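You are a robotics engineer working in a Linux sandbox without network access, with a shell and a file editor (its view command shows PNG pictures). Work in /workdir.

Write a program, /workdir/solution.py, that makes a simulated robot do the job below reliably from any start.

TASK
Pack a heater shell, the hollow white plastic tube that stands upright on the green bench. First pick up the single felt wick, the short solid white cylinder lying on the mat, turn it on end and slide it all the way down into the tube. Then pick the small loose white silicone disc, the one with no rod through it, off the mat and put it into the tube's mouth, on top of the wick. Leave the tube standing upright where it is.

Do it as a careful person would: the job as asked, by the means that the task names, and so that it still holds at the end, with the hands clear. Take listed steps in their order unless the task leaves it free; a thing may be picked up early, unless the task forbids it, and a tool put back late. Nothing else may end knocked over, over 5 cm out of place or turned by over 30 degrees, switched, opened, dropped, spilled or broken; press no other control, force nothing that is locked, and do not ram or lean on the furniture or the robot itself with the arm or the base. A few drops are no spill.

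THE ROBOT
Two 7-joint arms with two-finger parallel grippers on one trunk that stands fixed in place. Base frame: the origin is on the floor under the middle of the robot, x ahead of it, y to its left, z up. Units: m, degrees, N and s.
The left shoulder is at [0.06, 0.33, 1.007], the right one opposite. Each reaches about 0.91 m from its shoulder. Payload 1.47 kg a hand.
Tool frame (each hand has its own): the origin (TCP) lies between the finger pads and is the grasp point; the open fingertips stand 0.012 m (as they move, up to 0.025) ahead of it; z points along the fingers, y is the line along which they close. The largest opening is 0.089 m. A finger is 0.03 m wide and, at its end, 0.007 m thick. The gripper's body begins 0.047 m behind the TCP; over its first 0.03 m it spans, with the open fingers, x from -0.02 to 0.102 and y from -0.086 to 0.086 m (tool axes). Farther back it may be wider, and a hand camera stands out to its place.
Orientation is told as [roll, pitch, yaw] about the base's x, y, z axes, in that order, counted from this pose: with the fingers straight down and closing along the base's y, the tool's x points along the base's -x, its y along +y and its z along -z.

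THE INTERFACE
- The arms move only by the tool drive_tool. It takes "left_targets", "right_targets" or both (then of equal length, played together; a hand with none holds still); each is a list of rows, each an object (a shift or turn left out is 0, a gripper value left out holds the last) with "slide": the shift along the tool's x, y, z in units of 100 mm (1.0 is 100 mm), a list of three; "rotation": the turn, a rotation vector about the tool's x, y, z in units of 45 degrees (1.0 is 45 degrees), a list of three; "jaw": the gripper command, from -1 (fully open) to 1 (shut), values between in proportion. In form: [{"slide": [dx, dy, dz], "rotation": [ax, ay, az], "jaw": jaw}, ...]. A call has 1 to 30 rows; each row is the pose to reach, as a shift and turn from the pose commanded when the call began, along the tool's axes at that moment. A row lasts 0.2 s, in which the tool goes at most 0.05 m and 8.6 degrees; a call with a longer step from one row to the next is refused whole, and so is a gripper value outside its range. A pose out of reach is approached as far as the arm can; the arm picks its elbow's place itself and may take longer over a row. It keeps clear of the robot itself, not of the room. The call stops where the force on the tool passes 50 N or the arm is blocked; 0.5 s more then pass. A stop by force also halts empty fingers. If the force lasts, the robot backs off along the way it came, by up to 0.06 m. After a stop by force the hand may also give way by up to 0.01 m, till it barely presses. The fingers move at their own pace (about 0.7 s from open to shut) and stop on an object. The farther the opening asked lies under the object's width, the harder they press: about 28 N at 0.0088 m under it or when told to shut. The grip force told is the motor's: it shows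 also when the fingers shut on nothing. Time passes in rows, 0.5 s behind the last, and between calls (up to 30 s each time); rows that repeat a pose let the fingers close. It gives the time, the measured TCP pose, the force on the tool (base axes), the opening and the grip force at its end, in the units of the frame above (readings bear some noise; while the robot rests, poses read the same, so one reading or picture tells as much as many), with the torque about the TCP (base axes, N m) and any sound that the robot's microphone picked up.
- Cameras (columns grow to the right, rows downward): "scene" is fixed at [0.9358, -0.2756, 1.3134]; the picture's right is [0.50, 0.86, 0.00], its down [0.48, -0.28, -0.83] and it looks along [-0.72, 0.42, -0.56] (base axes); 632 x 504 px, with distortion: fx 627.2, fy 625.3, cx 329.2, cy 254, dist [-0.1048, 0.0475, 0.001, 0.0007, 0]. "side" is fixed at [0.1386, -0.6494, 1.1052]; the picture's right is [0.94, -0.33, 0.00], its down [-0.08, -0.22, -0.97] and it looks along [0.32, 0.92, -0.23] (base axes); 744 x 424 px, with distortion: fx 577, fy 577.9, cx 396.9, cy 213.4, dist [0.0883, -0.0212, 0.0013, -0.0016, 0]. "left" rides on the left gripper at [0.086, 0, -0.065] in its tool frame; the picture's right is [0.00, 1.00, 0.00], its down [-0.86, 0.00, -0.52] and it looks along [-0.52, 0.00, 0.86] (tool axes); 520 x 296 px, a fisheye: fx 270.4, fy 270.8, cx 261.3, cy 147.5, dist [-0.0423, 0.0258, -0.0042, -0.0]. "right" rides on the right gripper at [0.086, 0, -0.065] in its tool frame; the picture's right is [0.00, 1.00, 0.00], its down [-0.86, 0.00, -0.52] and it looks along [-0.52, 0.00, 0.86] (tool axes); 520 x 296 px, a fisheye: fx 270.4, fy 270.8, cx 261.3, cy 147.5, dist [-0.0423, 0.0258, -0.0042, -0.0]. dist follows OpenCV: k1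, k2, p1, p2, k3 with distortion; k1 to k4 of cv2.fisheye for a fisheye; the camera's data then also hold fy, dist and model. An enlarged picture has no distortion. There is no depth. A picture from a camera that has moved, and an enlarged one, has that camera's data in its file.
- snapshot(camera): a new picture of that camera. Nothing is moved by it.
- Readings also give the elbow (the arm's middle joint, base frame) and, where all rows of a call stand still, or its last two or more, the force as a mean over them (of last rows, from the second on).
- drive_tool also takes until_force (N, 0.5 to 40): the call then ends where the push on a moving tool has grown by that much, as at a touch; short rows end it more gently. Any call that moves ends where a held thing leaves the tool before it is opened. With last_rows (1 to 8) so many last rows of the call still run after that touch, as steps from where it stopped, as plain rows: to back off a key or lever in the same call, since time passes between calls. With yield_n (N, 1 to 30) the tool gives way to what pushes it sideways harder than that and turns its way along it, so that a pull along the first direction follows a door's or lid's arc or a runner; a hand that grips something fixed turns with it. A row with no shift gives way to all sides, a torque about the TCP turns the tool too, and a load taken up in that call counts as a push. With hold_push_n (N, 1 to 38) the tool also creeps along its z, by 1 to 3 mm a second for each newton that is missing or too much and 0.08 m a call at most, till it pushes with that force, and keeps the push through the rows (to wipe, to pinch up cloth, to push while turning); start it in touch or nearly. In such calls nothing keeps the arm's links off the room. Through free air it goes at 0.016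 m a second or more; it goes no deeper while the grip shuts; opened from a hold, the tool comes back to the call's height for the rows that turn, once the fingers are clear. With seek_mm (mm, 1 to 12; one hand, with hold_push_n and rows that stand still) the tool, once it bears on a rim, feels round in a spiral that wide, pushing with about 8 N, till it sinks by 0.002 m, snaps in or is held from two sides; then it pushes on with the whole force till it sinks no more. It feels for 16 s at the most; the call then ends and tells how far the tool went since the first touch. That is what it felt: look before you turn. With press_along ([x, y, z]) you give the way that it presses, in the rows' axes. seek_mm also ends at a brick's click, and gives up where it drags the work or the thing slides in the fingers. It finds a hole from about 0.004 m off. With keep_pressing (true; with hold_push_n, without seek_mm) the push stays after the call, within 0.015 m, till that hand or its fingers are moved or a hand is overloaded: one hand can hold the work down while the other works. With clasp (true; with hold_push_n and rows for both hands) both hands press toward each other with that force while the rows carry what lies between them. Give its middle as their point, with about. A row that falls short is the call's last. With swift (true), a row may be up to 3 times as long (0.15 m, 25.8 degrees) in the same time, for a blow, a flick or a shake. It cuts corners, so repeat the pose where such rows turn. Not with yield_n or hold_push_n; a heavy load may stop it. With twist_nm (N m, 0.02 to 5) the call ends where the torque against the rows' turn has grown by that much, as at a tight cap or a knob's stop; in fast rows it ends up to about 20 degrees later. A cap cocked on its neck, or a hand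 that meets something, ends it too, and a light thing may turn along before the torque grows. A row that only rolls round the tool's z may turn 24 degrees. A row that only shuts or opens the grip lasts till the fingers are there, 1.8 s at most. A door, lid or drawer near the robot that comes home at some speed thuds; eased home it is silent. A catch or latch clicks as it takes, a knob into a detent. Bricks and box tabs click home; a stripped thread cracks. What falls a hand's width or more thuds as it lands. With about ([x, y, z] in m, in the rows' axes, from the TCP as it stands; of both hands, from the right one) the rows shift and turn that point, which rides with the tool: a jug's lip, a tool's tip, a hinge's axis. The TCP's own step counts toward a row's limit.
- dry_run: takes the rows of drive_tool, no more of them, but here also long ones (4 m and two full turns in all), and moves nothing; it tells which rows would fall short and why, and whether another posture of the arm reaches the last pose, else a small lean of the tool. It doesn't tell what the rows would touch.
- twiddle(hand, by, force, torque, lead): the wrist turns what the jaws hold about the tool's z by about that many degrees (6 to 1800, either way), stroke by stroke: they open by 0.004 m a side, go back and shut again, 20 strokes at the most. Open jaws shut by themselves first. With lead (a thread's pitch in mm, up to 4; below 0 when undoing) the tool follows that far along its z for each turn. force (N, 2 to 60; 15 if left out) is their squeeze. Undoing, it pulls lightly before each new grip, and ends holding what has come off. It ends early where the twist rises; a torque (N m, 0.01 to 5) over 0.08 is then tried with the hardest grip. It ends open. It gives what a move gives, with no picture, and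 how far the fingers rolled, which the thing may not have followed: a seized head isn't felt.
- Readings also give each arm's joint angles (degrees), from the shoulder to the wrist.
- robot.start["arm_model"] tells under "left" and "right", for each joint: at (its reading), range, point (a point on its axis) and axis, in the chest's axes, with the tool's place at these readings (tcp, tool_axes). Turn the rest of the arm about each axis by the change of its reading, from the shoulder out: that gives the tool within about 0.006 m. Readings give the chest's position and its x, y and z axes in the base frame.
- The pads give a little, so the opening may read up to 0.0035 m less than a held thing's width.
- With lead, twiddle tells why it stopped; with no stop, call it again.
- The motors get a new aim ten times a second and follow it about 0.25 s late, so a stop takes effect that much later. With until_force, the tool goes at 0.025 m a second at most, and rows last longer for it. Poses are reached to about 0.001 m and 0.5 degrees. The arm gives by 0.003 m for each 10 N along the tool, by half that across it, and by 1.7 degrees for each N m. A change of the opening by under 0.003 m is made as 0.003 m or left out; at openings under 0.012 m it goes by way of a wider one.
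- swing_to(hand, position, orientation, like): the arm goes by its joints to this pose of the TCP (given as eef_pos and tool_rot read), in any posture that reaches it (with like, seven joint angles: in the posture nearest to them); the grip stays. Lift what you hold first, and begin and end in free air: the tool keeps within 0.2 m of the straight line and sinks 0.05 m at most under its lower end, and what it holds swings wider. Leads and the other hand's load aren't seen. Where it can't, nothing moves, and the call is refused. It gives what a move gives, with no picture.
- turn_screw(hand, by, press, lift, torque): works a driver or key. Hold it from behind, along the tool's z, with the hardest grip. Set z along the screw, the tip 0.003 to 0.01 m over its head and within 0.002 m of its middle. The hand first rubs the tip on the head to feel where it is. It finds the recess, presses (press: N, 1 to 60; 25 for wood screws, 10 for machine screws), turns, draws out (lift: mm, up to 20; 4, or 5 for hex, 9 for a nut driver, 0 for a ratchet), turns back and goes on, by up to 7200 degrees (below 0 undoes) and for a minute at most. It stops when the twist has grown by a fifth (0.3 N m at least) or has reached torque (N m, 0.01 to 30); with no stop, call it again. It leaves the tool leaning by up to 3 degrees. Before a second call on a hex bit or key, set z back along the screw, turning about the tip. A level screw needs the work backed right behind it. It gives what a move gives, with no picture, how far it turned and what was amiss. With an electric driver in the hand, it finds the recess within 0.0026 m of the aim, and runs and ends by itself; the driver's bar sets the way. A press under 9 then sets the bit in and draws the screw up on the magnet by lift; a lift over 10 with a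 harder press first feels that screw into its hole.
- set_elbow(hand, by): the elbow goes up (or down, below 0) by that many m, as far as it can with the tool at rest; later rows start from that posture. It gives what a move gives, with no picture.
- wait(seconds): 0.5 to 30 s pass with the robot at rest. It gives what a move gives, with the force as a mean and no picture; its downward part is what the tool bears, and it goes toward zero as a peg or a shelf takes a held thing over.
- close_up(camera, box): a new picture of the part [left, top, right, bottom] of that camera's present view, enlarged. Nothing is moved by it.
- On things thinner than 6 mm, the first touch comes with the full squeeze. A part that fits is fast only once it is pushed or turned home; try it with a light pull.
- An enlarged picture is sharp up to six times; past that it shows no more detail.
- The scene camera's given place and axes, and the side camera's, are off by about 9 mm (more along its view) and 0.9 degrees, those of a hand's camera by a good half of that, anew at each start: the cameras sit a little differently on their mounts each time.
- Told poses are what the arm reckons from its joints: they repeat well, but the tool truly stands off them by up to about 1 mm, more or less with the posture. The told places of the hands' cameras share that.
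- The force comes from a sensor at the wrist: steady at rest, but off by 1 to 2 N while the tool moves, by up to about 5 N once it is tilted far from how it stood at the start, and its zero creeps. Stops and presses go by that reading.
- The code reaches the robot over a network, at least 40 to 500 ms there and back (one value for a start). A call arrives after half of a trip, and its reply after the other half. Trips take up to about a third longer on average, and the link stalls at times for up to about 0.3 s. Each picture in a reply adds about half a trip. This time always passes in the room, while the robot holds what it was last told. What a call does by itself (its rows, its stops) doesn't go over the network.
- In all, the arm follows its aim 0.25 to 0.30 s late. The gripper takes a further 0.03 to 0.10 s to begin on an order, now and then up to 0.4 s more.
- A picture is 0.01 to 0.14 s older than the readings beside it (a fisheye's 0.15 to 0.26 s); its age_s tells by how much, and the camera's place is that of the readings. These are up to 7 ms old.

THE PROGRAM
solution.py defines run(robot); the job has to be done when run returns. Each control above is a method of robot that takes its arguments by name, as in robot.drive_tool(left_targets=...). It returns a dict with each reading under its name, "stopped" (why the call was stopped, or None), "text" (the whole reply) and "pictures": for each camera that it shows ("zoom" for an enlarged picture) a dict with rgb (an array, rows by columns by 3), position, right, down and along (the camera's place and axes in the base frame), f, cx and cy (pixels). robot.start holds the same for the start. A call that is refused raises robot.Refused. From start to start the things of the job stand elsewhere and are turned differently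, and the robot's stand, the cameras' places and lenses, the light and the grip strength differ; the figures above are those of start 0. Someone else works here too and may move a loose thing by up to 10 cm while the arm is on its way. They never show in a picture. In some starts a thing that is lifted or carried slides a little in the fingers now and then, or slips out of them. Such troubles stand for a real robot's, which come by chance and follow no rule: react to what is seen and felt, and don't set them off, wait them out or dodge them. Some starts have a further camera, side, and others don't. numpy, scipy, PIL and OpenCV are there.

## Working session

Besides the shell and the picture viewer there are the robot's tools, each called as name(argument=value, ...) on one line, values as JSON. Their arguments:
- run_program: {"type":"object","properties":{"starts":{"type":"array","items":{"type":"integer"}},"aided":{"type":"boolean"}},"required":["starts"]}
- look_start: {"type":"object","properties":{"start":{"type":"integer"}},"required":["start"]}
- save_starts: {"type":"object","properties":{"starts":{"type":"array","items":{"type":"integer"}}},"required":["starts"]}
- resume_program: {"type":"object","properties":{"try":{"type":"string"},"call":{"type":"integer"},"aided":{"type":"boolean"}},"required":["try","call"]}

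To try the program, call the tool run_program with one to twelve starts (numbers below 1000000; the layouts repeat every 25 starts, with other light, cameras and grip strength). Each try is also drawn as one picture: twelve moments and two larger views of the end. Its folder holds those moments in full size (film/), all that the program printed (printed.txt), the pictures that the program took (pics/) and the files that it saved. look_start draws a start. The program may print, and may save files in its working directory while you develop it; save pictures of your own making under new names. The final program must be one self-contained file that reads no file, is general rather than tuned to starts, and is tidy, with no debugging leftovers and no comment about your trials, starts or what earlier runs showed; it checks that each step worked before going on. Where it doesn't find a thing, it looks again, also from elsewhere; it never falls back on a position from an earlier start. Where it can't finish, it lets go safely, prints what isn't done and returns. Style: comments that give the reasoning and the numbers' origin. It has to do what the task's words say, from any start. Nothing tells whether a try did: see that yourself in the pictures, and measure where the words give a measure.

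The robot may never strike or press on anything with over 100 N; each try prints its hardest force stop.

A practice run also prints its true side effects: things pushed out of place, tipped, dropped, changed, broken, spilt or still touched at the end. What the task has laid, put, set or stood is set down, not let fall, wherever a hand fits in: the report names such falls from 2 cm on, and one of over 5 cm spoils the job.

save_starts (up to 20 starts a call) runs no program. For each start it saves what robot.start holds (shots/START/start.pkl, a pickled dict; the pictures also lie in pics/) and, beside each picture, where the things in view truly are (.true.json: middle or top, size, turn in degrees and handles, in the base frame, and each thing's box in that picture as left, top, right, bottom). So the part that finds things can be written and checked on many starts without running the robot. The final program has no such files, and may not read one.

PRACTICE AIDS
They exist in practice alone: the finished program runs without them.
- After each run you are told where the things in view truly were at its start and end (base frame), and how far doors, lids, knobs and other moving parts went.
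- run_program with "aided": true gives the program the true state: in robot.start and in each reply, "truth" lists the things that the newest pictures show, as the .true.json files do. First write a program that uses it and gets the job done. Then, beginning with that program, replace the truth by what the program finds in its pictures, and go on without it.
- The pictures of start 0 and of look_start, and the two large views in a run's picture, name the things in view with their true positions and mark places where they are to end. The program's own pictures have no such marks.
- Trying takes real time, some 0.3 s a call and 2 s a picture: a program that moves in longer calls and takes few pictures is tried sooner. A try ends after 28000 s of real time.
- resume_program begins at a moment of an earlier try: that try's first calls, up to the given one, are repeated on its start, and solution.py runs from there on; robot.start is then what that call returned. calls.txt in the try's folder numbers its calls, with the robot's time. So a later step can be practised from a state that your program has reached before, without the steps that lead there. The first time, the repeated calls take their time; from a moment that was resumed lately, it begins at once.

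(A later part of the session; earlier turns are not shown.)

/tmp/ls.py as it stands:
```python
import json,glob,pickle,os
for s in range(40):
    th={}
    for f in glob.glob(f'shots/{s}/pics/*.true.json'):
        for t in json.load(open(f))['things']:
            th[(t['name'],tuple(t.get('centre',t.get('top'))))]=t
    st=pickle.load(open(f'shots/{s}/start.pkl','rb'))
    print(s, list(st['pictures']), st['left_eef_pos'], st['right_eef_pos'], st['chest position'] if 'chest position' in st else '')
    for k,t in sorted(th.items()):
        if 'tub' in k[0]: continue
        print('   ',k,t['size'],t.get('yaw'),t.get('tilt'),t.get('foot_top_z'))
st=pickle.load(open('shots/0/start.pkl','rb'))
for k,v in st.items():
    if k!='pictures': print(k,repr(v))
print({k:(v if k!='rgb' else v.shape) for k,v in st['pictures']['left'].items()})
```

```bash
cd /workdir; sed -i "s/t\['size'\]/t.get('size')/" /tmp/ls.py; sed -i "s/if 'tub' in k\[0\]: continue/if 'lid' in k[0] or 'bore' in k[0]: continue/" /tmp/ls.py; python3 /tmp/ls.py
```

```text
0 ['scene', 'right', 'left', 'side'] [0.423, 0.1882, 1.0417] [0.3766, -0.1069, 1.0956] [0.0002, -0.0, 1.007]
    ('fibre wick', (0.474, 0.05, 0.758)) [0.017, 0.017, 0.036] 45.0 90 [0.749, 0.768]
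    ('plastic shell', (0.58, 0.085, 0.775)) [0.021, 0.02, 0.05] -45.0 0 [0.75, 0.8]
    ('plastic shell', (0.704, 0.486, 0.869)) [0.021, 0.02, 0.05] 45.0 90 [0.859, 0.879]
    ('silicone disc', (0.454, -0.065, 0.753)) [0.018, 0.018, 0.005] -70.0 0 [0.75, 0.755]
    ('sleeve tub', (0.672, 0.247, 0.775)) [0.09, 0.09, 0.05] -44.0 0 [0.75, 0.8]
1 ['scene', 'right', 'left', 'side'] [0.3745, 0.1151, 1.1032] [0.4219, -0.1901, 1.0526] [0.0001, -0.0001, 1.0071]
    ('fibre wick', (0.509, 0.014, 0.758)) [0.017, 0.017, 0.036] 45.0 90 [0.749, 0.768]
    ('plastic shell', (0.615, 0.05, 0.775)) [0.021, 0.02, 0.05] -45.0 0 [0.75, 0.8]
2 ['scene', 'right', 'left', 'side'] [0.4398, 0.1419, 1.0156] [0.411, -0.2134, 1.0898] [0.0001, -0.0001, 1.0069]
    ('fibre wick', (0.509, -0.056, 0.758)) [0.017, 0.017, 0.036] 45.0 90 [0.749, 0.768]
    ('middle left small parts cabinet drawer', (0.77, 0.411, 0.887)) None None None None
    ('plastic shell', (0.615, -0.021, 0.775)) [0.021, 0.02, 0.05] -45.0 0 [0.75, 0.8]
    ('plastic shell', (0.739, 0.38, 0.869)) [0.021, 0.02, 0.05] 45.0 90 [0.859, 0.879]
    ('plastic shell', (0.761, 0.401, 0.869)) [0.021, 0.02, 0.05] 49.0 90 [0.859, 0.879]
    ('sleeve tub', (0.707, 0.141, 0.775)) [0.09, 0.09, 0.05] -44.0 0 [0.75, 0.8]
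    ('top left small parts cabinet drawer', (0.77, 0.411, 0.984)) None None None None
    ('top second small parts cabinet drawer', (0.839, 0.342, 0.984)) None None None None
3 ['scene', 'right', 'left', 'side'] [0.4084, 0.216, 1.0839] [0.3554, -0.1646, 1.0934] [0.0002, 0.0001, 1.0067]
    ('fibre wick', (0.544, 0.049, 0.758)) [0.017, 0.017, 0.036] 45.0 90 [0.749, 0.768]
    ('plastic shell', (0.651, 0.085, 0.775)) [0.021, 0.02, 0.05] -45.0 0 [0.75, 0.8]
4 ['scene', 'right', 'left', 'side'] [0.4297, 0.3177, 1.0221] [0.4474, -0.1177, 1.032] [-0.0001, 0.0, 1.007]
    ('fibre wick', (0.509, 0.085, 0.758)) [0.017, 0.017, 0.036] 45.0 90 [0.749, 0.768]
    ('middle left small parts cabinet drawer', (0.771, 0.552, 0.887)) None None None None
    ('plastic shell', (0.615, 0.12, 0.775)) [0.021, 0.02, 0.05] -45.0 0 [0.75, 0.8]
    ('plastic shell', (0.74, 0.521, 0.869)) [0.021, 0.02, 0.05] 45.0 90 [0.859, 0.879]
    ('plastic shell', (0.761, 0.542, 0.869)) [0.021, 0.02, 0.05] 49.0 90 [0.859, 0.879]
    ('silicone disc', (0.699, -0.021, 0.753)) [0.018, 0.018, 0.005] 17.0 0 [0.75, 0.755]
    ('sleeve tub', (0.707, 0.282, 0.775)) [0.09, 0.09, 0.05] -44.0 0 [0.75, 0.8]
    ('top left small parts cabinet drawer', (0.771, 0.552, 0.984)) None None None None
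    ('top second small parts cabinet drawer', (0.839, 0.483, 0.984)) None None None None
5 ['scene', 'right', 'left', 'side'] [0.4053, 0.2246, 1.0422] [0.3777, -0.1032, 1.1013] [-0.0002, -0.0001, 1.007]
    ('fibre wick', (0.438, 0.014, 0.758)) [0.017, 0.017, 0.036] 45.0 90 [0.749, 0.768]
    ('middle left small parts cabinet drawer', (0.7, 0.482, 0.887)) None None None None
    ('middle second small parts cabinet drawer', (0.768, 0.413, 0.887)) None None None None
    ('plastic shell', (0.544, 0.05, 0.775)) [0.021, 0.02, 0.05] -45.0 0 [0.75, 0.8]
    ('plastic shell', (0.669, 0.451, 0.869)) [0.021, 0.02, 0.05] 45.0 90 [0.859, 0.879]
    ('plastic shell', (0.69, 0.472, 0.869)) [0.021, 0.02, 0.05] 49.0 90 [0.859, 0.879]
    ('plastic shell', (0.711, 0.493, 0.869)) [0.021, 0.02, 0.05] 53.0 90 [0.859, 0.879]
    ('sleeve tub', (0.637, 0.212, 0.775)) [0.09, 0.09, 0.05] -44.0 0 [0.75, 0.8]
    ('top left small parts cabinet drawer', (0.7, 0.482, 0.984)) None None None None
    ('top second small parts cabinet drawer', (0.768, 0.413, 0.984)) None None None None
6 ['scene', 'right', 'left', 'side'] [0.4754, 0.221, 1.0775] [0.3795, -0.097, 1.0673] [-0.0, -0.0001, 1.007]
    ('fibre wick', (0.474, 0.049, 0.758)) [0.017, 0.017, 0.036] 45.0 90 [0.749, 0.768]
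    ('middle left small parts cabinet drawer', (0.735, 0.517, 0.887)) None None None None
    ('middle second small parts cabinet drawer', (0.804, 0.448, 0.887)) None None None None
    ('plastic shell', (0.58, 0.085, 0.775)) [0.021, 0.02, 0.05] -45.0 0 [0.75, 0.8]
    ('plastic shell', (0.704, 0.486, 0.869)) [0.021, 0.02, 0.05] 45.0 90 [0.859, 0.879]
    ('plastic shell', (0.725, 0.507, 0.869)) [0.021, 0.02, 0.05] 49.0 90 [0.859, 0.879]
    ('sleeve tub', (0.672, 0.247, 0.775)) [0.09, 0.09, 0.05] -44.0 0 [0.75, 0.8]
    ('top left small parts cabinet drawer', (0.735, 0.517, 0.984)) None None None None
    ('top second small parts cabinet drawer', (0.804, 0.448, 0.984)) None None None None
    ('top third small parts cabinet drawer', (0.872, 0.38, 0.984)) None None None None
7 ['scene', 'right', 'left', 'side'] [0.3874, 0.2526, 1.0525] [0.3692, -0.1312, 1.1075] [-0.0, 0.0, 1.007]
    ('fibre wick', (0.544, 0.049, 0.758)) [0.017, 0.017, 0.036] 45.0 90 [0.749, 0.768]
    ('plastic shell', (0.651, 0.085, 0.775)) [0.021, 0.02, 0.05] -45.0 0 [0.75, 0.8]
8 ['scene', 'right', 'left', 'side'] [0.3472, 0.1814, 1.1208] [0.4601, -0.187, 1.0407] [-0.0, 0.0, 1.007]
    ('fibre wick', (0.509, 0.014, 0.758)) [0.017, 0.017, 0.036] 45.0 90 [0.749, 0.768]
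    ('plastic shell', (0.615, 0.05, 0.775)) [0.021, 0.02, 0.05] -45.0 0 [0.75, 0.8]
9 ['scene', 'right', 'left', 'side'] [0.4458, 0.1244, 1.0557] [0.3488, -0.1781, 1.1127] [-0.0001, 0.0001, 1.0071]
    ('fibre wick', (0.509, -0.057, 0.758)) [0.017, 0.017, 0.036] 45.0 90 [0.749, 0.768]
    ('plastic shell', (0.615, -0.021, 0.775)) [0.021, 0.02, 0.05] -45.0 0 [0.75, 0.8]
    ('plastic shell', (0.74, 0.38, 0.869)) [0.021, 0.02, 0.05] 45.0 90 [0.859, 0.879]
    ('sleeve tub', (0.707, 0.141, 0.775)) [0.09, 0.09, 0.05] -44.0 0 [0.75, 0.8]
    ('top left small parts cabinet drawer', (0.771, 0.411, 0.984)) None None None None
10 ['scene', 'right', 'left', 'side'] [0.4166, 0.2013, 1.0298] [0.3597, -0.1551, 1.0908] [-0.0001, -0.0001, 1.0068]
    ('fibre wick', (0.509, 0.014, 0.758)) [0.017, 0.017, 0.036] 45.0 90 [0.749, 0.768]
    ('plastic shell', (0.615, 0.049, 0.775)) [0.021, 0.02, 0.05] -45.0 0 [0.75, 0.8]
    ('plastic shell', (0.74, 0.45, 0.869)) [0.021, 0.02, 0.05] 45.0 90 [0.859, 0.879]
    ('sleeve tub', (0.707, 0.212, 0.775)) [0.09, 0.09, 0.05] -44.0 0 [0.75, 0.8]
11 ['scene', 'right', 'left', 'side'] [0.4399, 0.143, 1.0141] [0.3657, -0.1389, 1.0773] [0.0002, -0.0003, 1.007]
    ('fibre wick', (0.509, 0.014, 0.758)) [0.017, 0.017, 0.036] 45.0 90 [0.749, 0.768]
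    ('plastic shell', (0.615, 0.049, 0.775)) [0.021, 0.02, 0.05] -45.0 0 [0.75, 0.8]
    ('sleeve tub', (0.707, 0.212, 0.775)) [0.09, 0.09, 0.05] -44.0 0 [0.75, 0.8]
12 ['scene', 'right', 'left', 'side'] [0.3962, 0.2397, 1.0958] [0.427, -0.179, 1.0294] [0.0001, -0.0001, 1.0072]
    ('fibre wick', (0.474, 0.05, 0.758)) [0.017, 0.017, 0.036] 45.0 90 [0.749, 0.768]
    ('plastic shell', (0.58, 0.085, 0.775)) [0.021, 0.02, 0.05] -45.0 0 [0.75, 0.8]
    ('sleeve tub', (0.672, 0.247, 0.775)) [0.09, 0.09, 0.05] -44.0 0 [0.75, 0.8]
13 ['scene', 'right', 'left', 'side'] [0.4051, 0.2224, 1.0631] [0.3722, -0.1218, 1.0779] [-0.0001, 0.0001, 1.0069]
    ('fibre wick', (0.438, 0.014, 0.758)) [0.017, 0.017, 0.036] 45.0 90 [0.749, 0.768]
    ('middle left small parts cabinet drawer', (0.7, 0.482, 0.887)) None None None None
    ('middle second small parts cabinet drawer', (0.768, 0.413, 0.887)) None None None None
    ('plastic shell', (0.544, 0.05, 0.775)) [0.021, 0.02, 0.05] -45.0 0 [0.75, 0.8]
    ('plastic shell', (0.669, 0.451, 0.869)) [0.021, 0.02, 0.05] 45.0 90 [0.859, 0.879]
    ('plastic shell', (0.69, 0.472, 0.869)) [0.021, 0.02, 0.05] 49.0 90 [0.859, 0.879]
    ('sleeve tub', (0.637, 0.212, 0.775)) [0.09, 0.09, 0.05] -44.0 0 [0.75, 0.8]
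    ('top left small parts cabinet drawer', (0.7, 0.482, 0.984)) None None None None
    ('top second small parts cabinet drawer', (0.768, 0.413, 0.984)) None None None None
14 ['scene', 'right', 'left', 'side'] [0.3758, 0.1098, 1.0813] [0.4297, -0.1716, 1.0681] [0.0, -0.0001, 1.007]
    ('fibre wick', (0.544, -0.021, 0.758)) [0.017, 0.017, 0.036] 45.0 90 [0.749, 0.768]
    ('plastic shell', (0.651, 0.014, 0.775)) [0.021, 0.02, 0.05] -45.0 0 [0.75, 0.8]
15 ['scene', 'right', 'left', 'side'] [0.4413, 0.2389, 1.0605] [0.4133, -0.2084, 1.0533] [-0.0, -0.0, 1.0069]
    ('fibre wick', (0.544, -0.021, 0.758)) [0.017, 0.017, 0.036] 45.0 90 [0.749, 0.768]
    ('plastic shell', (0.651, 0.014, 0.775)) [0.021, 0.02, 0.05] -45.0 0 [0.75, 0.8]
    ('plastic shell', (0.775, 0.415, 0.869)) [0.021, 0.02, 0.05] 45.0 90 [0.859, 0.879]
    ('plastic shell', (0.796, 0.437, 0.869)) [0.021, 0.02, 0.05] 49.0 90 [0.859, 0.879]
    ('sleeve tub', (0.743, 0.177, 0.775)) [0.09, 0.09, 0.05] -44.0 0 [0.75, 0.8]
    ('top left small parts cabinet drawer', (0.806, 0.446, 0.984)) None None None None
16 ['scene', 'right', 'left', 'side'] [0.4159, 0.2032, 1.0308] [0.4504, -0.1057, 1.032] [-0.0001, 0.0001, 1.0071]
    ('fibre wick', (0.509, 0.014, 0.758)) [0.017, 0.017, 0.036] 45.0 90 [0.749, 0.768]
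    ('plastic shell', (0.615, 0.05, 0.775)) [0.021, 0.02, 0.05] -45.0 0 [0.75, 0.8]
    ('plastic shell', (0.739, 0.451, 0.869)) [0.021, 0.02, 0.05] 45.0 90 [0.859, 0.879]
    ('sleeve tub', (0.707, 0.212, 0.775)) [0.09, 0.09, 0.05] -44.0 0 [0.75, 0.8]
17 ['scene', 'right', 'left', 'side'] [0.4519, 0.2848, 1.0255] [0.4746, -0.1209, 1.0132] [0.0, -0.0001, 1.007]
    ('fibre wick', (0.509, 0.085, 0.758)) [0.017, 0.017, 0.036] 45.0 90 [0.749, 0.768]
    ('middle left small parts cabinet drawer', (0.771, 0.552, 0.887)) None None None None
    ('plastic shell', (0.615, 0.12, 0.775)) [0.021, 0.02, 0.05] -45.0 0 [0.75, 0.8]
    ('plastic shell', (0.74, 0.521, 0.869)) [0.021, 0.02, 0.05] 45.0 90 [0.859, 0.879]
    ('plastic shell', (0.761, 0.542, 0.869)) [0.021, 0.02, 0.05] 49.0 90 [0.859, 0.879]
    ('sleeve tub', (0.707, 0.282, 0.775)) [0.09, 0.09, 0.05] -44.0 0 [0.75, 0.8]
    ('top left small parts cabinet drawer', (0.771, 0.552, 0.984)) None None None None
    ('top second small parts cabinet drawer', (0.839, 0.483, 0.984)) None None None None
18 ['scene', 'right', 'left', 'side'] [0.4495, 0.11, 1.0472] [0.4535, -0.2892, 1.0419] [-0.0002, 0.0001, 1.0071]
    ('fibre wick', (0.509, -0.056, 0.758)) [0.017, 0.017, 0.036] 45.0 90 [0.749, 0.768]
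    ('plastic shell', (0.615, -0.021, 0.775)) [0.021, 0.02, 0.05] -45.0 0 [0.75, 0.8]
    ('plastic shell', (0.739, 0.38, 0.869)) [0.021, 0.02, 0.05] 45.0 90 [0.859, 0.879]
    ('sleeve tub', (0.707, 0.141, 0.775)) [0.09, 0.09, 0.05] -44.0 0 [0.75, 0.8]
    ('top left small parts cabinet drawer', (0.77, 0.411, 0.984)) None None None None
19 ['scene', 'right', 'left', 'side'] [0.3663, 0.1392, 1.0812] [0.4428, -0.1339, 1.0121] [-0.0002, -0.0, 1.007]
    ('fibre wick', (0.509, 0.014, 0.758)) [0.017, 0.017, 0.036] 45.0 90 [0.749, 0.768]
    ('plastic shell', (0.615, 0.05, 0.775)) [0.021, 0.02, 0.05] -45.0 0 [0.75, 0.8]
20 ['scene', 'right', 'left', 'side'] [0.3688, 0.1308, 1.1147] [0.4392, -0.1457, 1.0196] [0.0001, 0.0001, 1.0069]
    ('fibre wick', (0.474, 0.049, 0.758)) [0.017, 0.017, 0.036] 45.0 90 [0.749, 0.768]
    ('plastic shell', (0.58, 0.085, 0.775)) [0.021, 0.02, 0.05] -45.0 0 [0.75, 0.8]
21 ['scene', 'right', 'left', 'side'] [0.4315, 0.1667, 1.0239] [0.4468, -0.2411, 1.0182] [0.0001, -0.0, 1.0071]
    ('fibre wick', (0.474, -0.021, 0.758)) [0.017, 0.017, 0.036] 45.0 90 [0.749, 0.768]
    ('middle left small parts cabinet drawer', (0.735, 0.446, 0.887)) None None None None
    ('middle second small parts cabinet drawer', (0.804, 0.378, 0.887)) None None None None
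    ('plastic shell', (0.58, 0.014, 0.775)) [0.021, 0.02, 0.05] -45.0 0 [0.75, 0.8]
    ('plastic shell', (0.704, 0.415, 0.869)) [0.021, 0.02, 0.05] 45.0 90 [0.859, 0.879]
    ('plastic shell', (0.725, 0.437, 0.869)) [0.021, 0.02, 0.05] 49.0 90 [0.859, 0.879]
    ('sleeve tub', (0.672, 0.176, 0.775)) [0.09, 0.09, 0.05] -44.0 0 [0.75, 0.8]
    ('top left small parts cabinet drawer', (0.735, 0.446, 0.984)) None None None None
    ('top second small parts cabinet drawer', (0.804, 0.378, 0.984)) None None None None
22 ['scene', 'right', 'left', 'side'] [0.4339, 0.1607, 1.0736] [0.4173, -0.2, 1.0648] [-0.0, 0.0002, 1.0071]
    ('fibre wick', (0.474, -0.021, 0.758)) [0.017, 0.017, 0.036] 45.0 90 [0.749, 0.768]
    ('plastic shell', (0.58, 0.014, 0.775)) [0.021, 0.02, 0.05] -45.0 0 [0.75, 0.8]
    ('plastic shell', (0.704, 0.415, 0.869)) [0.021, 0.02, 0.05] 45.0 90 [0.859, 0.879]
    ('sleeve tub', (0.672, 0.176, 0.775)) [0.09, 0.09, 0.05] -44.0 0 [0.75, 0.8]
    ('top left small parts cabinet drawer', (0.735, 0.446, 0.984)) None None None None
    ('top second small parts cabinet drawer', (0.804, 0.378, 0.984)) None None None None
23 ['scene', 'right', 'left', 'side'] [0.3653, 0.1404, 1.1139] [0.4008, -0.2312, 1.0851] [0.0002, -0.0, 1.0069]
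    ('fibre wick', (0.474, -0.021, 0.758)) [0.017, 0.017, 0.036] 45.0 90 [0.749, 0.768]
    ('plastic shell', (0.58, 0.014, 0.775)) [0.021, 0.02, 0.05] -45.0 0 [0.75, 0.8]
24 ['scene', 'right', 'left', 'side'] [0.5078, 0.2291, 1.0535] [0.4501, -0.1079, 1.0144] [-0.0001, -0.0001, 1.0071]
    ('fibre wick', (0.544, 0.049, 0.758)) [0.017, 0.017, 0.036] 45.0 90 [0.749, 0.768]
    ('middle left small parts cabinet drawer', (0.806, 0.517, 0.887)) None None None None
    ('plastic shell', (0.651, 0.085, 0.775)) [0.021, 0.02, 0.05] -45.0 0 [0.75, 0.8]
    ('plastic shell', (0.775, 0.486, 0.869)) [0.021, 0.02, 0.05] 45.0 90 [0.859, 0.879]
    ('plastic shell', (0.796, 0.507, 0.869)) [0.021, 0.02, 0.05] 49.0 90 [0.859, 0.879]
    ('sleeve tub', (0.743, 0.247, 0.775)) [0.09, 0.09, 0.05] -44.0 0 [0.75, 0.8]
    ('top left small parts cabinet drawer', (0.806, 0.517, 0.984)) None None None None
    ('top second small parts cabinet drawer', (0.874, 0.448, 0.984)) None None None None
25 ['scene', 'right', 'left', 'side'] [0.3557, 0.1635, 1.0905] [0.4332, -0.1635, 1.0485] [0.0, -0.0001, 1.0071]
    ('fibre wick', (0.474, 0.05, 0.758)) [0.017, 0.017, 0.036] 45.0 90 [0.749, 0.768]
    ('plastic shell', (0.58, 0.085, 0.775)) [0.021, 0.02, 0.05] -45.0 0 [0.75, 0.8]
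26 ['scene', 'right', 'left', 'side'] [0.4314, 0.1673, 1.0294] [0.4624, -0.1961, 1.041] [-0.0003, 0.0001, 1.007]
    ('fibre wick', (0.509, 0.014, 0.758)) [0.017, 0.017, 0.036] 45.0 90 [0.749, 0.768]
    ('plastic shell', (0.615, 0.05, 0.775)) [0.021, 0.02, 0.05] -45.0 0 [0.75, 0.8]
    ('plastic shell', (0.739, 0.451, 0.869)) [0.021, 0.02, 0.05] 45.0 90 [0.859, 0.879]
    ('sleeve tub', (0.707, 0.212, 0.775)) [0.09, 0.09, 0.05] -44.0 0 [0.75, 0.8]
27 ['scene', 'right', 'left', 'side'] [0.43, 0.1718, 1.062] [0.4294, -0.1723, 1.0563] [0.0, 0.0002, 1.0069]
    ('fibre wick', (0.509, -0.056, 0.758)) [0.017, 0.017, 0.036] 45.0 90 [0.749, 0.768]
    ('plastic shell', (0.615, -0.021, 0.775)) [0.021, 0.02, 0.05] -45.0 0 [0.75, 0.8]
    ('plastic shell', (0.739, 0.38, 0.869)) [0.021, 0.02, 0.05] 45.0 90 [0.859, 0.879]
    ('plastic shell', (0.761, 0.401, 0.869)) [0.021, 0.02, 0.05] 49.0 90 [0.859, 0.879]
    ('sleeve tub', (0.707, 0.141, 0.775)) [0.09, 0.09, 0.05] -44.0 0 [0.75, 0.8]
    ('top left small parts cabinet drawer', (0.77, 0.411, 0.984)) None None None None
28 ['scene', 'right', 'left', 'side'] [0.4031, 0.2275, 1.0915] [0.3516, -0.1726, 1.1191] [-0.0001, 0.0001, 1.0071]
    ('fibre wick', (0.544, 0.049, 0.758)) [0.017, 0.017, 0.036] 45.0 90 [0.749, 0.768]
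    ('plastic shell', (0.651, 0.085, 0.775)) [0.021, 0.02, 0.05] -45.0 0 [0.75, 0.8]
29 ['scene', 'right', 'left', 'side'] [0.4158, 0.203, 1.097] [0.3825, -0.0841, 1.1054] [0.0001, -0.0, 1.007]
    ('fibre wick', (0.509, 0.085, 0.758)) [0.017, 0.017, 0.036] 45.0 90 [0.749, 0.768]
    ('plastic shell', (0.615, 0.12, 0.775)) [0.021, 0.02, 0.05] -45.0 0 [0.75, 0.8]
    ('sleeve tub', (0.707, 0.283, 0.775)) [0.09, 0.09, 0.05] -44.0 0 [0.75, 0.8]
30 ['scene', 'right', 'left', 'side'] [0.4125, 0.2099, 1.0771] [0.3683, -0.1334, 1.1139] [-0.0, 0.0001, 1.007]
    ('fibre wick', (0.438, 0.014, 0.758)) [0.017, 0.017, 0.036] 45.0 90 [0.749, 0.768]
    ('middle left small parts cabinet drawer', (0.7, 0.481, 0.887)) None None None None
    ('plastic shell', (0.544, 0.049, 0.775)) [0.021, 0.02, 0.05] -45.0 0 [0.75, 0.8]
    ('plastic shell', (0.669, 0.45, 0.869)) [0.021, 0.02, 0.05] 45.0 90 [0.859, 0.879]
    ('plastic shell', (0.69, 0.472, 0.869)) [0.021, 0.02, 0.05] 49.0 90 [0.859, 0.879]
    ('sleeve tub', (0.637, 0.212, 0.775)) [0.09, 0.09, 0.05] -44.0 0 [0.75, 0.8]
    ('top left small parts cabinet drawer', (0.7, 0.481, 0.984)) None None None None
    ('top second small parts cabinet drawer', (0.768, 0.413, 0.984)) None None None None
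31 ['scene', 'right', 'left', 'side'] [0.4134, 0.2072, 1.0326] [0.3701, -0.1275, 1.0892] [-0.0, -0.0, 1.007]
    ('fibre wick', (0.474, 0.049, 0.758)) [0.017, 0.017, 0.036] 45.0 90 [0.749, 0.768]
    ('plastic shell', (0.58, 0.085, 0.775)) [0.021, 0.02, 0.05] -45.0 0 [0.75, 0.8]
    ('plastic shell', (0.704, 0.486, 0.869)) [0.021, 0.02, 0.05] 45.0 90 [0.859, 0.879]
    ('sleeve tub', (0.672, 0.247, 0.775)) [0.09, 0.09, 0.05] -44.0 0 [0.75, 0.8]
    ('top left small parts cabinet drawer', (0.735, 0.517, 0.984)) None None None None
32 ['scene', 'right', 'left', 'side'] [0.4122, 0.2102, 1.1207] [0.5215, -0.0844, 1.0452] [0.0001, 0.0, 1.0071]
    ('fibre wick', (0.544, 0.05, 0.758)) [0.017, 0.017, 0.036] 45.0 90 [0.749, 0.768]
    ('plastic shell', (0.651, 0.085, 0.775)) [0.021, 0.02, 0.05] -45.0 0 [0.75, 0.8]
33 ['scene', 'right', 'left', 'side'] [0.3419, 0.1903, 1.1205] [0.4418, -0.1367, 1.0629] [-0.0001, 0.0, 1.007]
    ('fibre wick', (0.509, 0.014, 0.758)) [0.017, 0.017, 0.036] 45.0 90 [0.749, 0.768]
    ('plastic shell', (0.615, 0.049, 0.775)) [0.021, 0.02, 0.05] -45.0 0 [0.75, 0.8]
34 ['scene', 'right', 'left', 'side'] [0.3782, 0.1007, 1.1182] [0.3868, -0.2537, 1.0713] [-0.0001, 0.0001, 1.0071]
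    ('fibre wick', (0.509, -0.056, 0.758)) [0.017, 0.017, 0.036] 45.0 90 [0.749, 0.768]
    ('plastic shell', (0.615, -0.021, 0.775)) [0.021, 0.02, 0.05] -45.0 0 [0.75, 0.8]
35 ['scene', 'right', 'left', 'side'] [0.411, 0.2129, 1.0581] [0.4373, -0.1517, 1.0434] [-0.0002, 0.0001, 1.0071]
    ('fibre wick', (0.509, 0.014, 0.758)) [0.017, 0.017, 0.036] 45.0 90 [0.749, 0.768]
    ('plastic shell', (0.615, 0.05, 0.775)) [0.021, 0.02, 0.05] -45.0 0 [0.75, 0.8]
    ('plastic shell', (0.739, 0.451, 0.869)) [0.021, 0.02, 0.05] 45.0 90 [0.859, 0.879]
    ('sleeve tub', (0.707, 0.212, 0.775)) [0.09, 0.09, 0.05] -44.0 0 [0.75, 0.8]
36 ['scene', 'right', 'left', 'side'] [0.4123, 0.21, 1.0906] [0.3636, -0.1449, 1.1009] [-0.0, 0.0002, 1.0067]
    ('fibre wick', (0.509, 0.014, 0.758)) [0.017, 0.017, 0.036] 45.0 90 [0.749, 0.768]
    ('plastic shell', (0.615, 0.049, 0.775)) [0.021, 0.02, 0.05] -45.0 0 [0.75, 0.8]
    ('sleeve tub', (0.707, 0.212, 0.775)) [0.09, 0.09, 0.05] -44.0 0 [0.75, 0.8]
37 ['scene', 'right', 'left', 'side'] [0.3559, 0.1625, 1.1089] [0.438, -0.1482, 1.0539] [0.0, 0.0, 1.0071]
    ('fibre wick', (0.474, 0.049, 0.758)) [0.017, 0.017, 0.036] 45.0 90 [0.749, 0.768]
    ('plastic shell', (0.58, 0.085, 0.775)) [0.021, 0.02, 0.05] -45.0 0 [0.75, 0.8]
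38 ['scene', 'right', 'left', 'side'] [0.4111, 0.2129, 1.0274] [0.3504, -0.1751, 1.1129] [-0.0001, 0.0, 1.007]
    ('fibre wick', (0.438, 0.014, 0.758)) [0.017, 0.017, 0.036] 45.0 90 [0.749, 0.768]
    ('middle left small parts cabinet drawer', (0.7, 0.481, 0.887)) None None None None
    ('middle second small parts cabinet drawer', (0.768, 0.413, 0.887)) None None None None
    ('plastic shell', (0.544, 0.049, 0.775)) [0.021, 0.02, 0.05] -45.0 0 [0.75, 0.8]
    ('plastic shell', (0.669, 0.45, 0.869)) [0.021, 0.02, 0.05] 45.0 90 [0.859, 0.879]
    ('plastic shell', (0.69, 0.472, 0.869)) [0.021, 0.02, 0.05] 49.0 90 [0.859, 0.879]
    ('plastic shell', (0.711, 0.493, 0.869)) [0.021, 0.02, 0.05] 53.0 90 [0.859, 0.879]
    ('sleeve tub', (0.637, 0.212, 0.775)) [0.09, 0.09, 0.05] -44.0 0 [0.75, 0.8]
    ('top left small parts cabinet drawer', (0.7, 0.481, 0.984)) None None None None
    ('top second small parts cabinet drawer', (0.768, 0.413, 0.984)) None None None None
    ('top third small parts cabinet drawer', (0.837, 0.344, 0.984)) None None None None
39 ['scene', 'right', 'left', 'side'] [0.4417, 0.1384, 1.0195] [0.4351, -0.1566, 1.0472] [0.0, -0.0001, 1.0071]
    ('fibre wick', (0.544, -0.021, 0.758)) [0.017, 0.017, 0.036] 45.0 90 [0.749, 0.768]
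    ('plastic shell', (0.651, 0.014, 0.775)) [0.021, 0.02, 0.05] -45.0 0 [0.75, 0.8]
    ('sleeve tub', (0.743, 0.177, 0.775)) [0.09, 0.09, 0.05] -44.0 0 [0.75, 0.8]
stopped None
text 'time: 0.0\nleft_eef_pos: [0.423, 0.1882, 1.0417]\nleft_tool_rot: [0.0, -0.1, 0.1]\nleft_contact_force: [0.0, 0.0, 0.0]\nleft_wrist_torque: [0.0, 0.0, 0.0]\nleft_width: 0.0889\nleft_finger_force: 0.1\nleft_joint angles: [95.9, -39.0, -56.0, 120.4, -31.6, 84.8, -129.9]\nleft_elbow: [0.1201, 0.4858, 1.2529]\nright_eef_pos: [0.3766, -0.1069, 1.0956]\nright_tool_rot: [-0.1, -0.1, 0.1]\nright_contact_force: [0.0, 0.0, 0.0]\nright_wrist_torque: [0.0, 0.0, 0.0]\nright_width: 0.0889\nright_finger_force: 0.1\nright_joint angles: [54.5, -18.3, -15.9, 113.6, -5.1, 84.1, -140.1]\nright_elbow: [0.046, -0.3739, 1.301]\nchest position: [0.0002, -0.0, 1.007]\nchest axes: [[1.0, 0.0004, 0.0], [-0.0004, 1.0, 0.0], [0.0, 0.0, 1.0]]'
time 0.0
left_eef_pos [0.423, 0.1882, 1.0417]
left_tool_rot [0.0, -0.1, 0.1]
left_contact_force [0.0, 0.0, 0.0]
left_wrist_torque [0.0, 0.0, 0.0]
left_width 0.0889
left_finger_force 0.1
left_joint angles [95.9, -39.0, -56.0, 120.4, -31.6, 84.8, -129.9]
left_elbow [0.1201, 0.4858, 1.2529]
right_eef_pos [0.3766, -0.1069, 1.0956]
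right_tool_rot [-0.1, -0.1, 0.1]
right_contact_force [0.0, 0.0, 0.0]
right_wrist_torque [0.0, 0.0, 0.0]
right_width 0.0889
right_finger_force 0.1
right_joint angles [54.5, -18.3, -15.9, 113.6, -5.1, 84.1, -140.1]
right_elbow [0.046, -0.3739, 1.301]
chest position [0.0002, -0.0, 1.007]
chest axes [[1.0, 0.0004, 0.0], [-0.0004, 1.0, 0.0], [0.0, 0.0, 1.0]]
arm_model {'left': {'at': [95.88, -39.04, -55.96, 120.39, -31.62, 84.84, -129.95], 'range': [[-175.0, 175.0], [-116.0, 118.0], [-175.0, 175.0], [-3.0, 181.0], [-175.0, 175.0], [-95.0, 178.0], [-175.0, 175.0]], 'point': [[0.06, 0.33, 0.0], [0.06, 0.33, 0.0], [0.0789, 0.5136, 0.2276], [0.1198, 0.4864, 0.2461], [0.3739, 0.2466, 0.2814], [0.3739, 0.2466, 0.2814], [0.4228, 0.1883, 0.1845]], 'axis': [[0.0, 0.0, -1.0], [0.9947, -0.1025, 0.0], [-0.0645, -0.6265, -0.7768], [0.6228, 0.5829, -0.5219], [-0.6399, 0.7633, 0.0888], [0.7663, 0.6425, 0.0004], [-0.0011, 0.0007, 1.0]], 'slides': [False, False, False, False, False, False, False], 'tcp': [0.423, 0.1882, 0.0347], 'tool_axes': [[-1.0, -0.0005, -0.0011], [-0.0005, 1.0, -0.0007], [0.0011, -0.0007, -1.0]]}, 'right': {'at': [54.54, -18.28, -15.91, 113.59, -5.05, 84.06, -140.11], 'range': [[-175.0, 175.0], [-116.0, 118.0], [-175.0, 175.0], [-3.0, 181.0], [-175.0, 175.0], [-95.0, 178.0], [-175.0, 175.0]], 'point': [[0.06, -0.33, 0.0], [0.06, -0.33, 0.0], [0.0067, -0.4049, 0.2782], [0.0462, -0.3742, 0.294], [0.3179, -0.1556, 0.3354], [0.3179, -0.1556, 0.3354], [0.3763, -0.107, 0.2384]], 'axis': [[0.0, 0.0, 1.0], [-0.8146, 0.5801, 0.0], [-0.182, -0.2556, 0.9495], [-0.6324, 0.7699, 0.086], [0.7629, 0.6382, -0.1034], [-0.6418, 0.7669, -0.0016], [0.0011, -0.0012, -1.0]], 'slides': [False, False, False, False, False, False, False], 'tcp': [0.3765, -0.1071, 0.0886], 'tool_axes': [[-1.0, -0.0006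, -0.0011], [-0.0006, 1.0, -0.0012], [0.0011, -0.0012, -1.0]]}}
{'position': array([0.3364, 0.1876, 1.1064]), 'right': array([-0.0013,  1.    , -0.0016]), 'down': array([0.8549, 0.0019, 0.5188]), 'along': array([ 5.188e-01, -6.000e-04, -8.549e-01]), 'f': 270.4, 'cx': 261.3, 'cy': 147.5, 'fy': 270.8, 'dist': array([-0.0423,  0.0258, -0.0042, -0.    ]), 'model': 'fisheye', 'age_s': 0.229, 'rgb': (296, 520, 3)}
```

```bash
cd /workdir; cat > /tmp/mont.py <<'E'
import pickle,numpy as np,cv2
for cam in ['right','left','scene','side']:
    ims=[]
    for s in range(12):
        st=pickle.load(open(f'shots/{s}/start.pkl','rb'))
        ims.append(st['pictures'][cam]['rgb'])
    print(cam,[i.shape for i in ims])
    h=max(i.shape[0] for i in ims);w=max(i.shape[1] for i in ims)
    ims=[np.pad(i,((0,h-i.shape[0]),(0,w-i.shape[1]),(0,0))) for i in ims]
    m=np.vstack([np.hstack(ims[r*3:r*3+3]) for r in range(4)])
    cv2.imwrite(f'/tmp/m_{cam}.png',m[...,::-1])
for s in range(40):
    st=pickle.load(open(f'shots/{s}/start.pkl','rb'))
    print(s,[(c,p['rgb'].shape[:2],p['f'],np.round(p['position'],2).tolist()) for c,p in st['pictures'].items() if c!='left'])
E
python3 /tmp/mont.py
```

```text
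right [(296, 520, 3), (296, 520, 3), (296, 520, 3), (296, 520, 3), (296, 520, 3), (296, 520, 3), (296, 520, 3), (296, 520, 3), (296, 520, 3), (296, 520, 3), (296, 520, 3), (296, 520, 3)]
left [(296, 520, 3), (296, 520, 3), (296, 520, 3), (296, 520, 3), (296, 520, 3), (296, 520, 3), (296, 520, 3), (296, 520, 3), (296, 520, 3), (296, 520, 3), (296, 520, 3), (296, 520, 3)]
scene [(504, 632, 3), (504, 632, 3), (504, 632, 3), (504, 632, 3), (504, 632, 3), (504, 632, 3), (504, 632, 3), (504, 632, 3), (504, 632, 3), (504, 632, 3), (504, 632, 3), (504, 632, 3)]
side [(424, 744, 3), (424, 744, 3), (424, 744, 3), (424, 744, 3), (424, 744, 3), (424, 744, 3), (424, 744, 3), (424, 744, 3), (424, 744, 3), (424, 744, 3), (424, 744, 3), (424, 744, 3)]
0 [('scene', (504, 632), 627.2, [0.94, -0.28, 1.31]), ('right', (296, 520), 270.4, [0.29, -0.11, 1.16]), ('side', (424, 744), 577.0, [0.14, -0.65, 1.11])]
1 [('scene', (504, 632), 505.9, [0.7, -0.52, 1.47]), ('right', (296, 520), 270.4, [0.34, -0.19, 1.12]), ('side', (424, 744), 577.0, [1.41, -0.54, 1.21])]
2 [('scene', (504, 632), 589.1, [1.03, 0.04, 1.31]), ('right', (296, 520), 270.4, [0.32, -0.21, 1.15]), ('side', (424, 744), 577.0, [0.76, -0.62, 1.21])]
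3 [('scene', (504, 632), 493.6, [0.82, -0.59, 1.38]), ('right', (296, 520), 270.4, [0.27, -0.16, 1.16]), ('side', (424, 744), 577.0, [0.57, 0.69, 1.13])]
4 [('scene', (504, 632), 627.2, [0.9, 0.42, 1.44]), ('right', (296, 520), 270.4, [0.36, -0.12, 1.1]), ('side', (424, 744), 494.2, [1.11, -0.32, 1.08])]
5 [('scene', (504, 632), 627.2, [0.66, -0.46, 1.37]), ('right', (296, 520), 270.4, [0.29, -0.1, 1.17]), ('side', (424, 744), 577.0, [1.31, -0.37, 1.32])]
6 [('scene', (504, 632), 627.2, [0.91, -0.29, 1.46]), ('right', (296, 520), 270.4, [0.29, -0.1, 1.13]), ('side', (424, 744), 577.0, [0.07, -0.56, 1.08])]
7 [('scene', (504, 632), 600.8, [1.01, -0.17, 1.33]), ('right', (296, 520), 270.4, [0.28, -0.13, 1.17]), ('side', (424, 744), 577.0, [0.07, -0.53, 1.14])]
8 [('scene', (504, 632), 569.1, [0.82, -0.2, 1.51]), ('right', (296, 520), 270.4, [0.37, -0.19, 1.1]), ('side', (424, 744), 577.0, [0.47, 0.72, 1.2])]
9 [('scene', (504, 632), 512.9, [0.88, -0.58, 1.42]), ('right', (296, 520), 270.4, [0.26, -0.18, 1.18]), ('side', (424, 744), 577.0, [1.16, 0.15, 1.21])]
10 [('scene', (504, 632), 627.2, [1.12, -0.62, 1.76]), ('right', (296, 520), 270.4, [0.27, -0.16, 1.15]), ('side', (424, 744), 577.0, [1.59, -0.14, 1.36])]
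11 [('scene', (504, 632), 627.2, [0.8, -0.38, 1.45]), ('right', (296, 520), 270.4, [0.28, -0.14, 1.14]), ('side', (424, 744), 577.0, [1.38, -0.42, 1.23])]
12 [('scene', (504, 632), 573.0, [0.93, 0.13, 1.55]), ('right', (296, 520), 270.4, [0.34, -0.18, 1.09]), ('side', (424, 744), 577.0, [1.35, -0.69, 1.19])]
13 [('scene', (504, 632), 534.6, [0.75, -0.34, 1.54]), ('right', (296, 520), 270.4, [0.29, -0.12, 1.14]), ('side', (424, 744), 491.2, [1.16, -0.18, 1.1])]
14 [('scene', (504, 632), 626.0, [1.03, 0.32, 1.37]), ('right', (296, 520), 270.4, [0.34, -0.17, 1.13]), ('side', (424, 744), 577.0, [0.66, -0.74, 1.23])]
15 [('scene', (504, 632), 627.2, [0.79, 0.37, 1.47]), ('right', (296, 520), 270.4, [0.33, -0.21, 1.12]), ('side', (424, 744), 562.2, [0.88, -0.55, 1.1])]
16 [('scene', (504, 632), 616.6, [0.9, 0.02, 1.47]), ('right', (296, 520), 270.4, [0.36, -0.11, 1.1]), ('side', (424, 744), 577.0, [1.36, -0.35, 1.27])]
17 [('scene', (504, 632), 627.2, [0.84, -0.38, 1.4]), ('right', (296, 520), 270.4, [0.39, -0.12, 1.08]), ('side', (424, 744), 495.9, [1.22, 0.0, 1.15])]
18 [('scene', (504, 632), 549.9, [0.87, -0.46, 1.53]), ('right', (296, 520), 270.4, [0.37, -0.29, 1.11]), ('side', (424, 744), 489.8, [1.23, -0.13, 1.19])]
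19 [('scene', (504, 632), 627.2, [0.83, 0.44, 1.35]), ('right', (296, 520), 270.4, [0.36, -0.13, 1.08]), ('side', (424, 744), 542.9, [0.92, -0.46, 1.13])]
20 [('scene', (504, 632), 482.6, [0.98, -0.45, 1.37]), ('right', (296, 520), 270.4, [0.35, -0.15, 1.08]), ('side', (424, 744), 577.0, [0.1, 0.58, 1.1])]
21 [('scene', (504, 632), 611.1, [0.93, 0.05, 1.41]), ('right', (296, 520), 270.4, [0.36, -0.24, 1.08]), ('side', (424, 744), 577.0, [1.19, -0.62, 1.35])]
22 [('scene', (504, 632), 622.2, [0.89, -0.08, 1.54]), ('right', (296, 520), 270.4, [0.33, -0.2, 1.13]), ('side', (424, 744), 503.1, [1.11, -0.42, 1.08])]
23 [('scene', (504, 632), 623.1, [0.99, 0.28, 1.37]), ('right', (296, 520), 270.4, [0.31, -0.23, 1.15]), ('side', (424, 744), 516.3, [1.03, -0.6, 1.07])]
24 [('scene', (504, 632), 627.2, [0.76, -0.3, 1.53]), ('right', (296, 520), 270.4, [0.36, -0.11, 1.08]), ('side', (424, 744), 485.8, [1.2, 0.2, 1.07])]
25 [('scene', (504, 632), 605.4, [0.93, 0.33, 1.3]), ('right', (296, 520), 270.4, [0.35, -0.16, 1.11]), ('side', (424, 744), 577.0, [0.88, -0.51, 1.1])]
26 [('scene', (504, 632), 538.4, [0.97, -0.37, 1.39]), ('right', (296, 520), 270.4, [0.38, -0.2, 1.11]), ('side', (424, 744), 537.3, [0.46, -0.75, 1.18])]
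27 [('scene', (504, 632), 627.2, [0.78, 0.37, 1.41]), ('right', (296, 520), 270.4, [0.34, -0.17, 1.12]), ('side', (424, 744), 577.0, [0.93, -0.48, 1.21])]
28 [('scene', (504, 632), 548.9, [0.76, 0.47, 1.45]), ('right', (296, 520), 270.4, [0.27, -0.17, 1.18]), ('side', (424, 744), 471.8, [0.98, -0.56, 1.25])]
29 [('scene', (504, 632), 581.4, [0.78, -0.46, 1.41]), ('right', (296, 520), 270.4, [0.3, -0.08, 1.17]), ('side', (424, 744), 577.0, [0.7, 0.68, 1.19])]
30 [('scene', (504, 632), 627.2, [0.7, -0.28, 1.51]), ('right', (296, 520), 270.4, [0.28, -0.13, 1.18]), ('side', (424, 744), 501.2, [1.07, 0.21, 1.16])]
31 [('scene', (504, 632), 627.2, [0.95, -0.38, 1.84]), ('right', (296, 520), 270.4, [0.28, -0.13, 1.15]), ('side', (424, 744), 493.2, [1.23, 0.01, 1.06])]
32 [('scene', (504, 632), 570.1, [1.02, 0.33, 1.32]), ('right', (296, 520), 270.4, [0.44, -0.08, 1.11]), ('side', (424, 744), 577.0, [0.51, 0.73, 1.21])]
33 [('scene', (504, 632), 627.2, [0.92, 0.72, 1.66]), ('right', (296, 520), 270.4, [0.36, -0.14, 1.13]), ('side', (424, 744), 577.0, [1.47, 0.31, 1.18])]
34 [('scene', (504, 632), 571.1, [0.9, 0.24, 1.47]), ('right', (296, 520), 270.4, [0.3, -0.25, 1.14]), ('side', (424, 744), 470.7, [1.17, -0.37, 1.23])]
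35 [('scene', (504, 632), 552.3, [0.83, 0.35, 1.55]), ('right', (296, 520), 270.4, [0.35, -0.15, 1.11]), ('side', (424, 744), 473.7, [1.22, -0.37, 1.22])]
36 [('scene', (504, 632), 627.2, [0.92, -0.78, 1.49]), ('right', (296, 520), 270.4, [0.28, -0.15, 1.17]), ('side', (424, 744), 498.7, [1.12, 0.08, 1.13])]
37 [('scene', (504, 632), 627.2, [1.15, -0.43, 1.75]), ('right', (296, 520), 270.4, [0.35, -0.15, 1.12]), ('side', (424, 744), 577.0, [0.07, 0.59, 1.06])]
38 [('scene', (504, 632), 570.5, [0.8, -0.56, 1.33]), ('right', (296, 520), 270.4, [0.26, -0.17, 1.18]), ('side', (424, 744), 492.7, [1.17, -0.11, 1.09])]
39 [('scene', (504, 632), 627.2, [0.92, 0.36, 1.44]), ('right', (296, 520), 270.4, [0.35, -0.16, 1.11]), ('side', (424, 744), 577.0, [1.58, -0.29, 1.21])]
```

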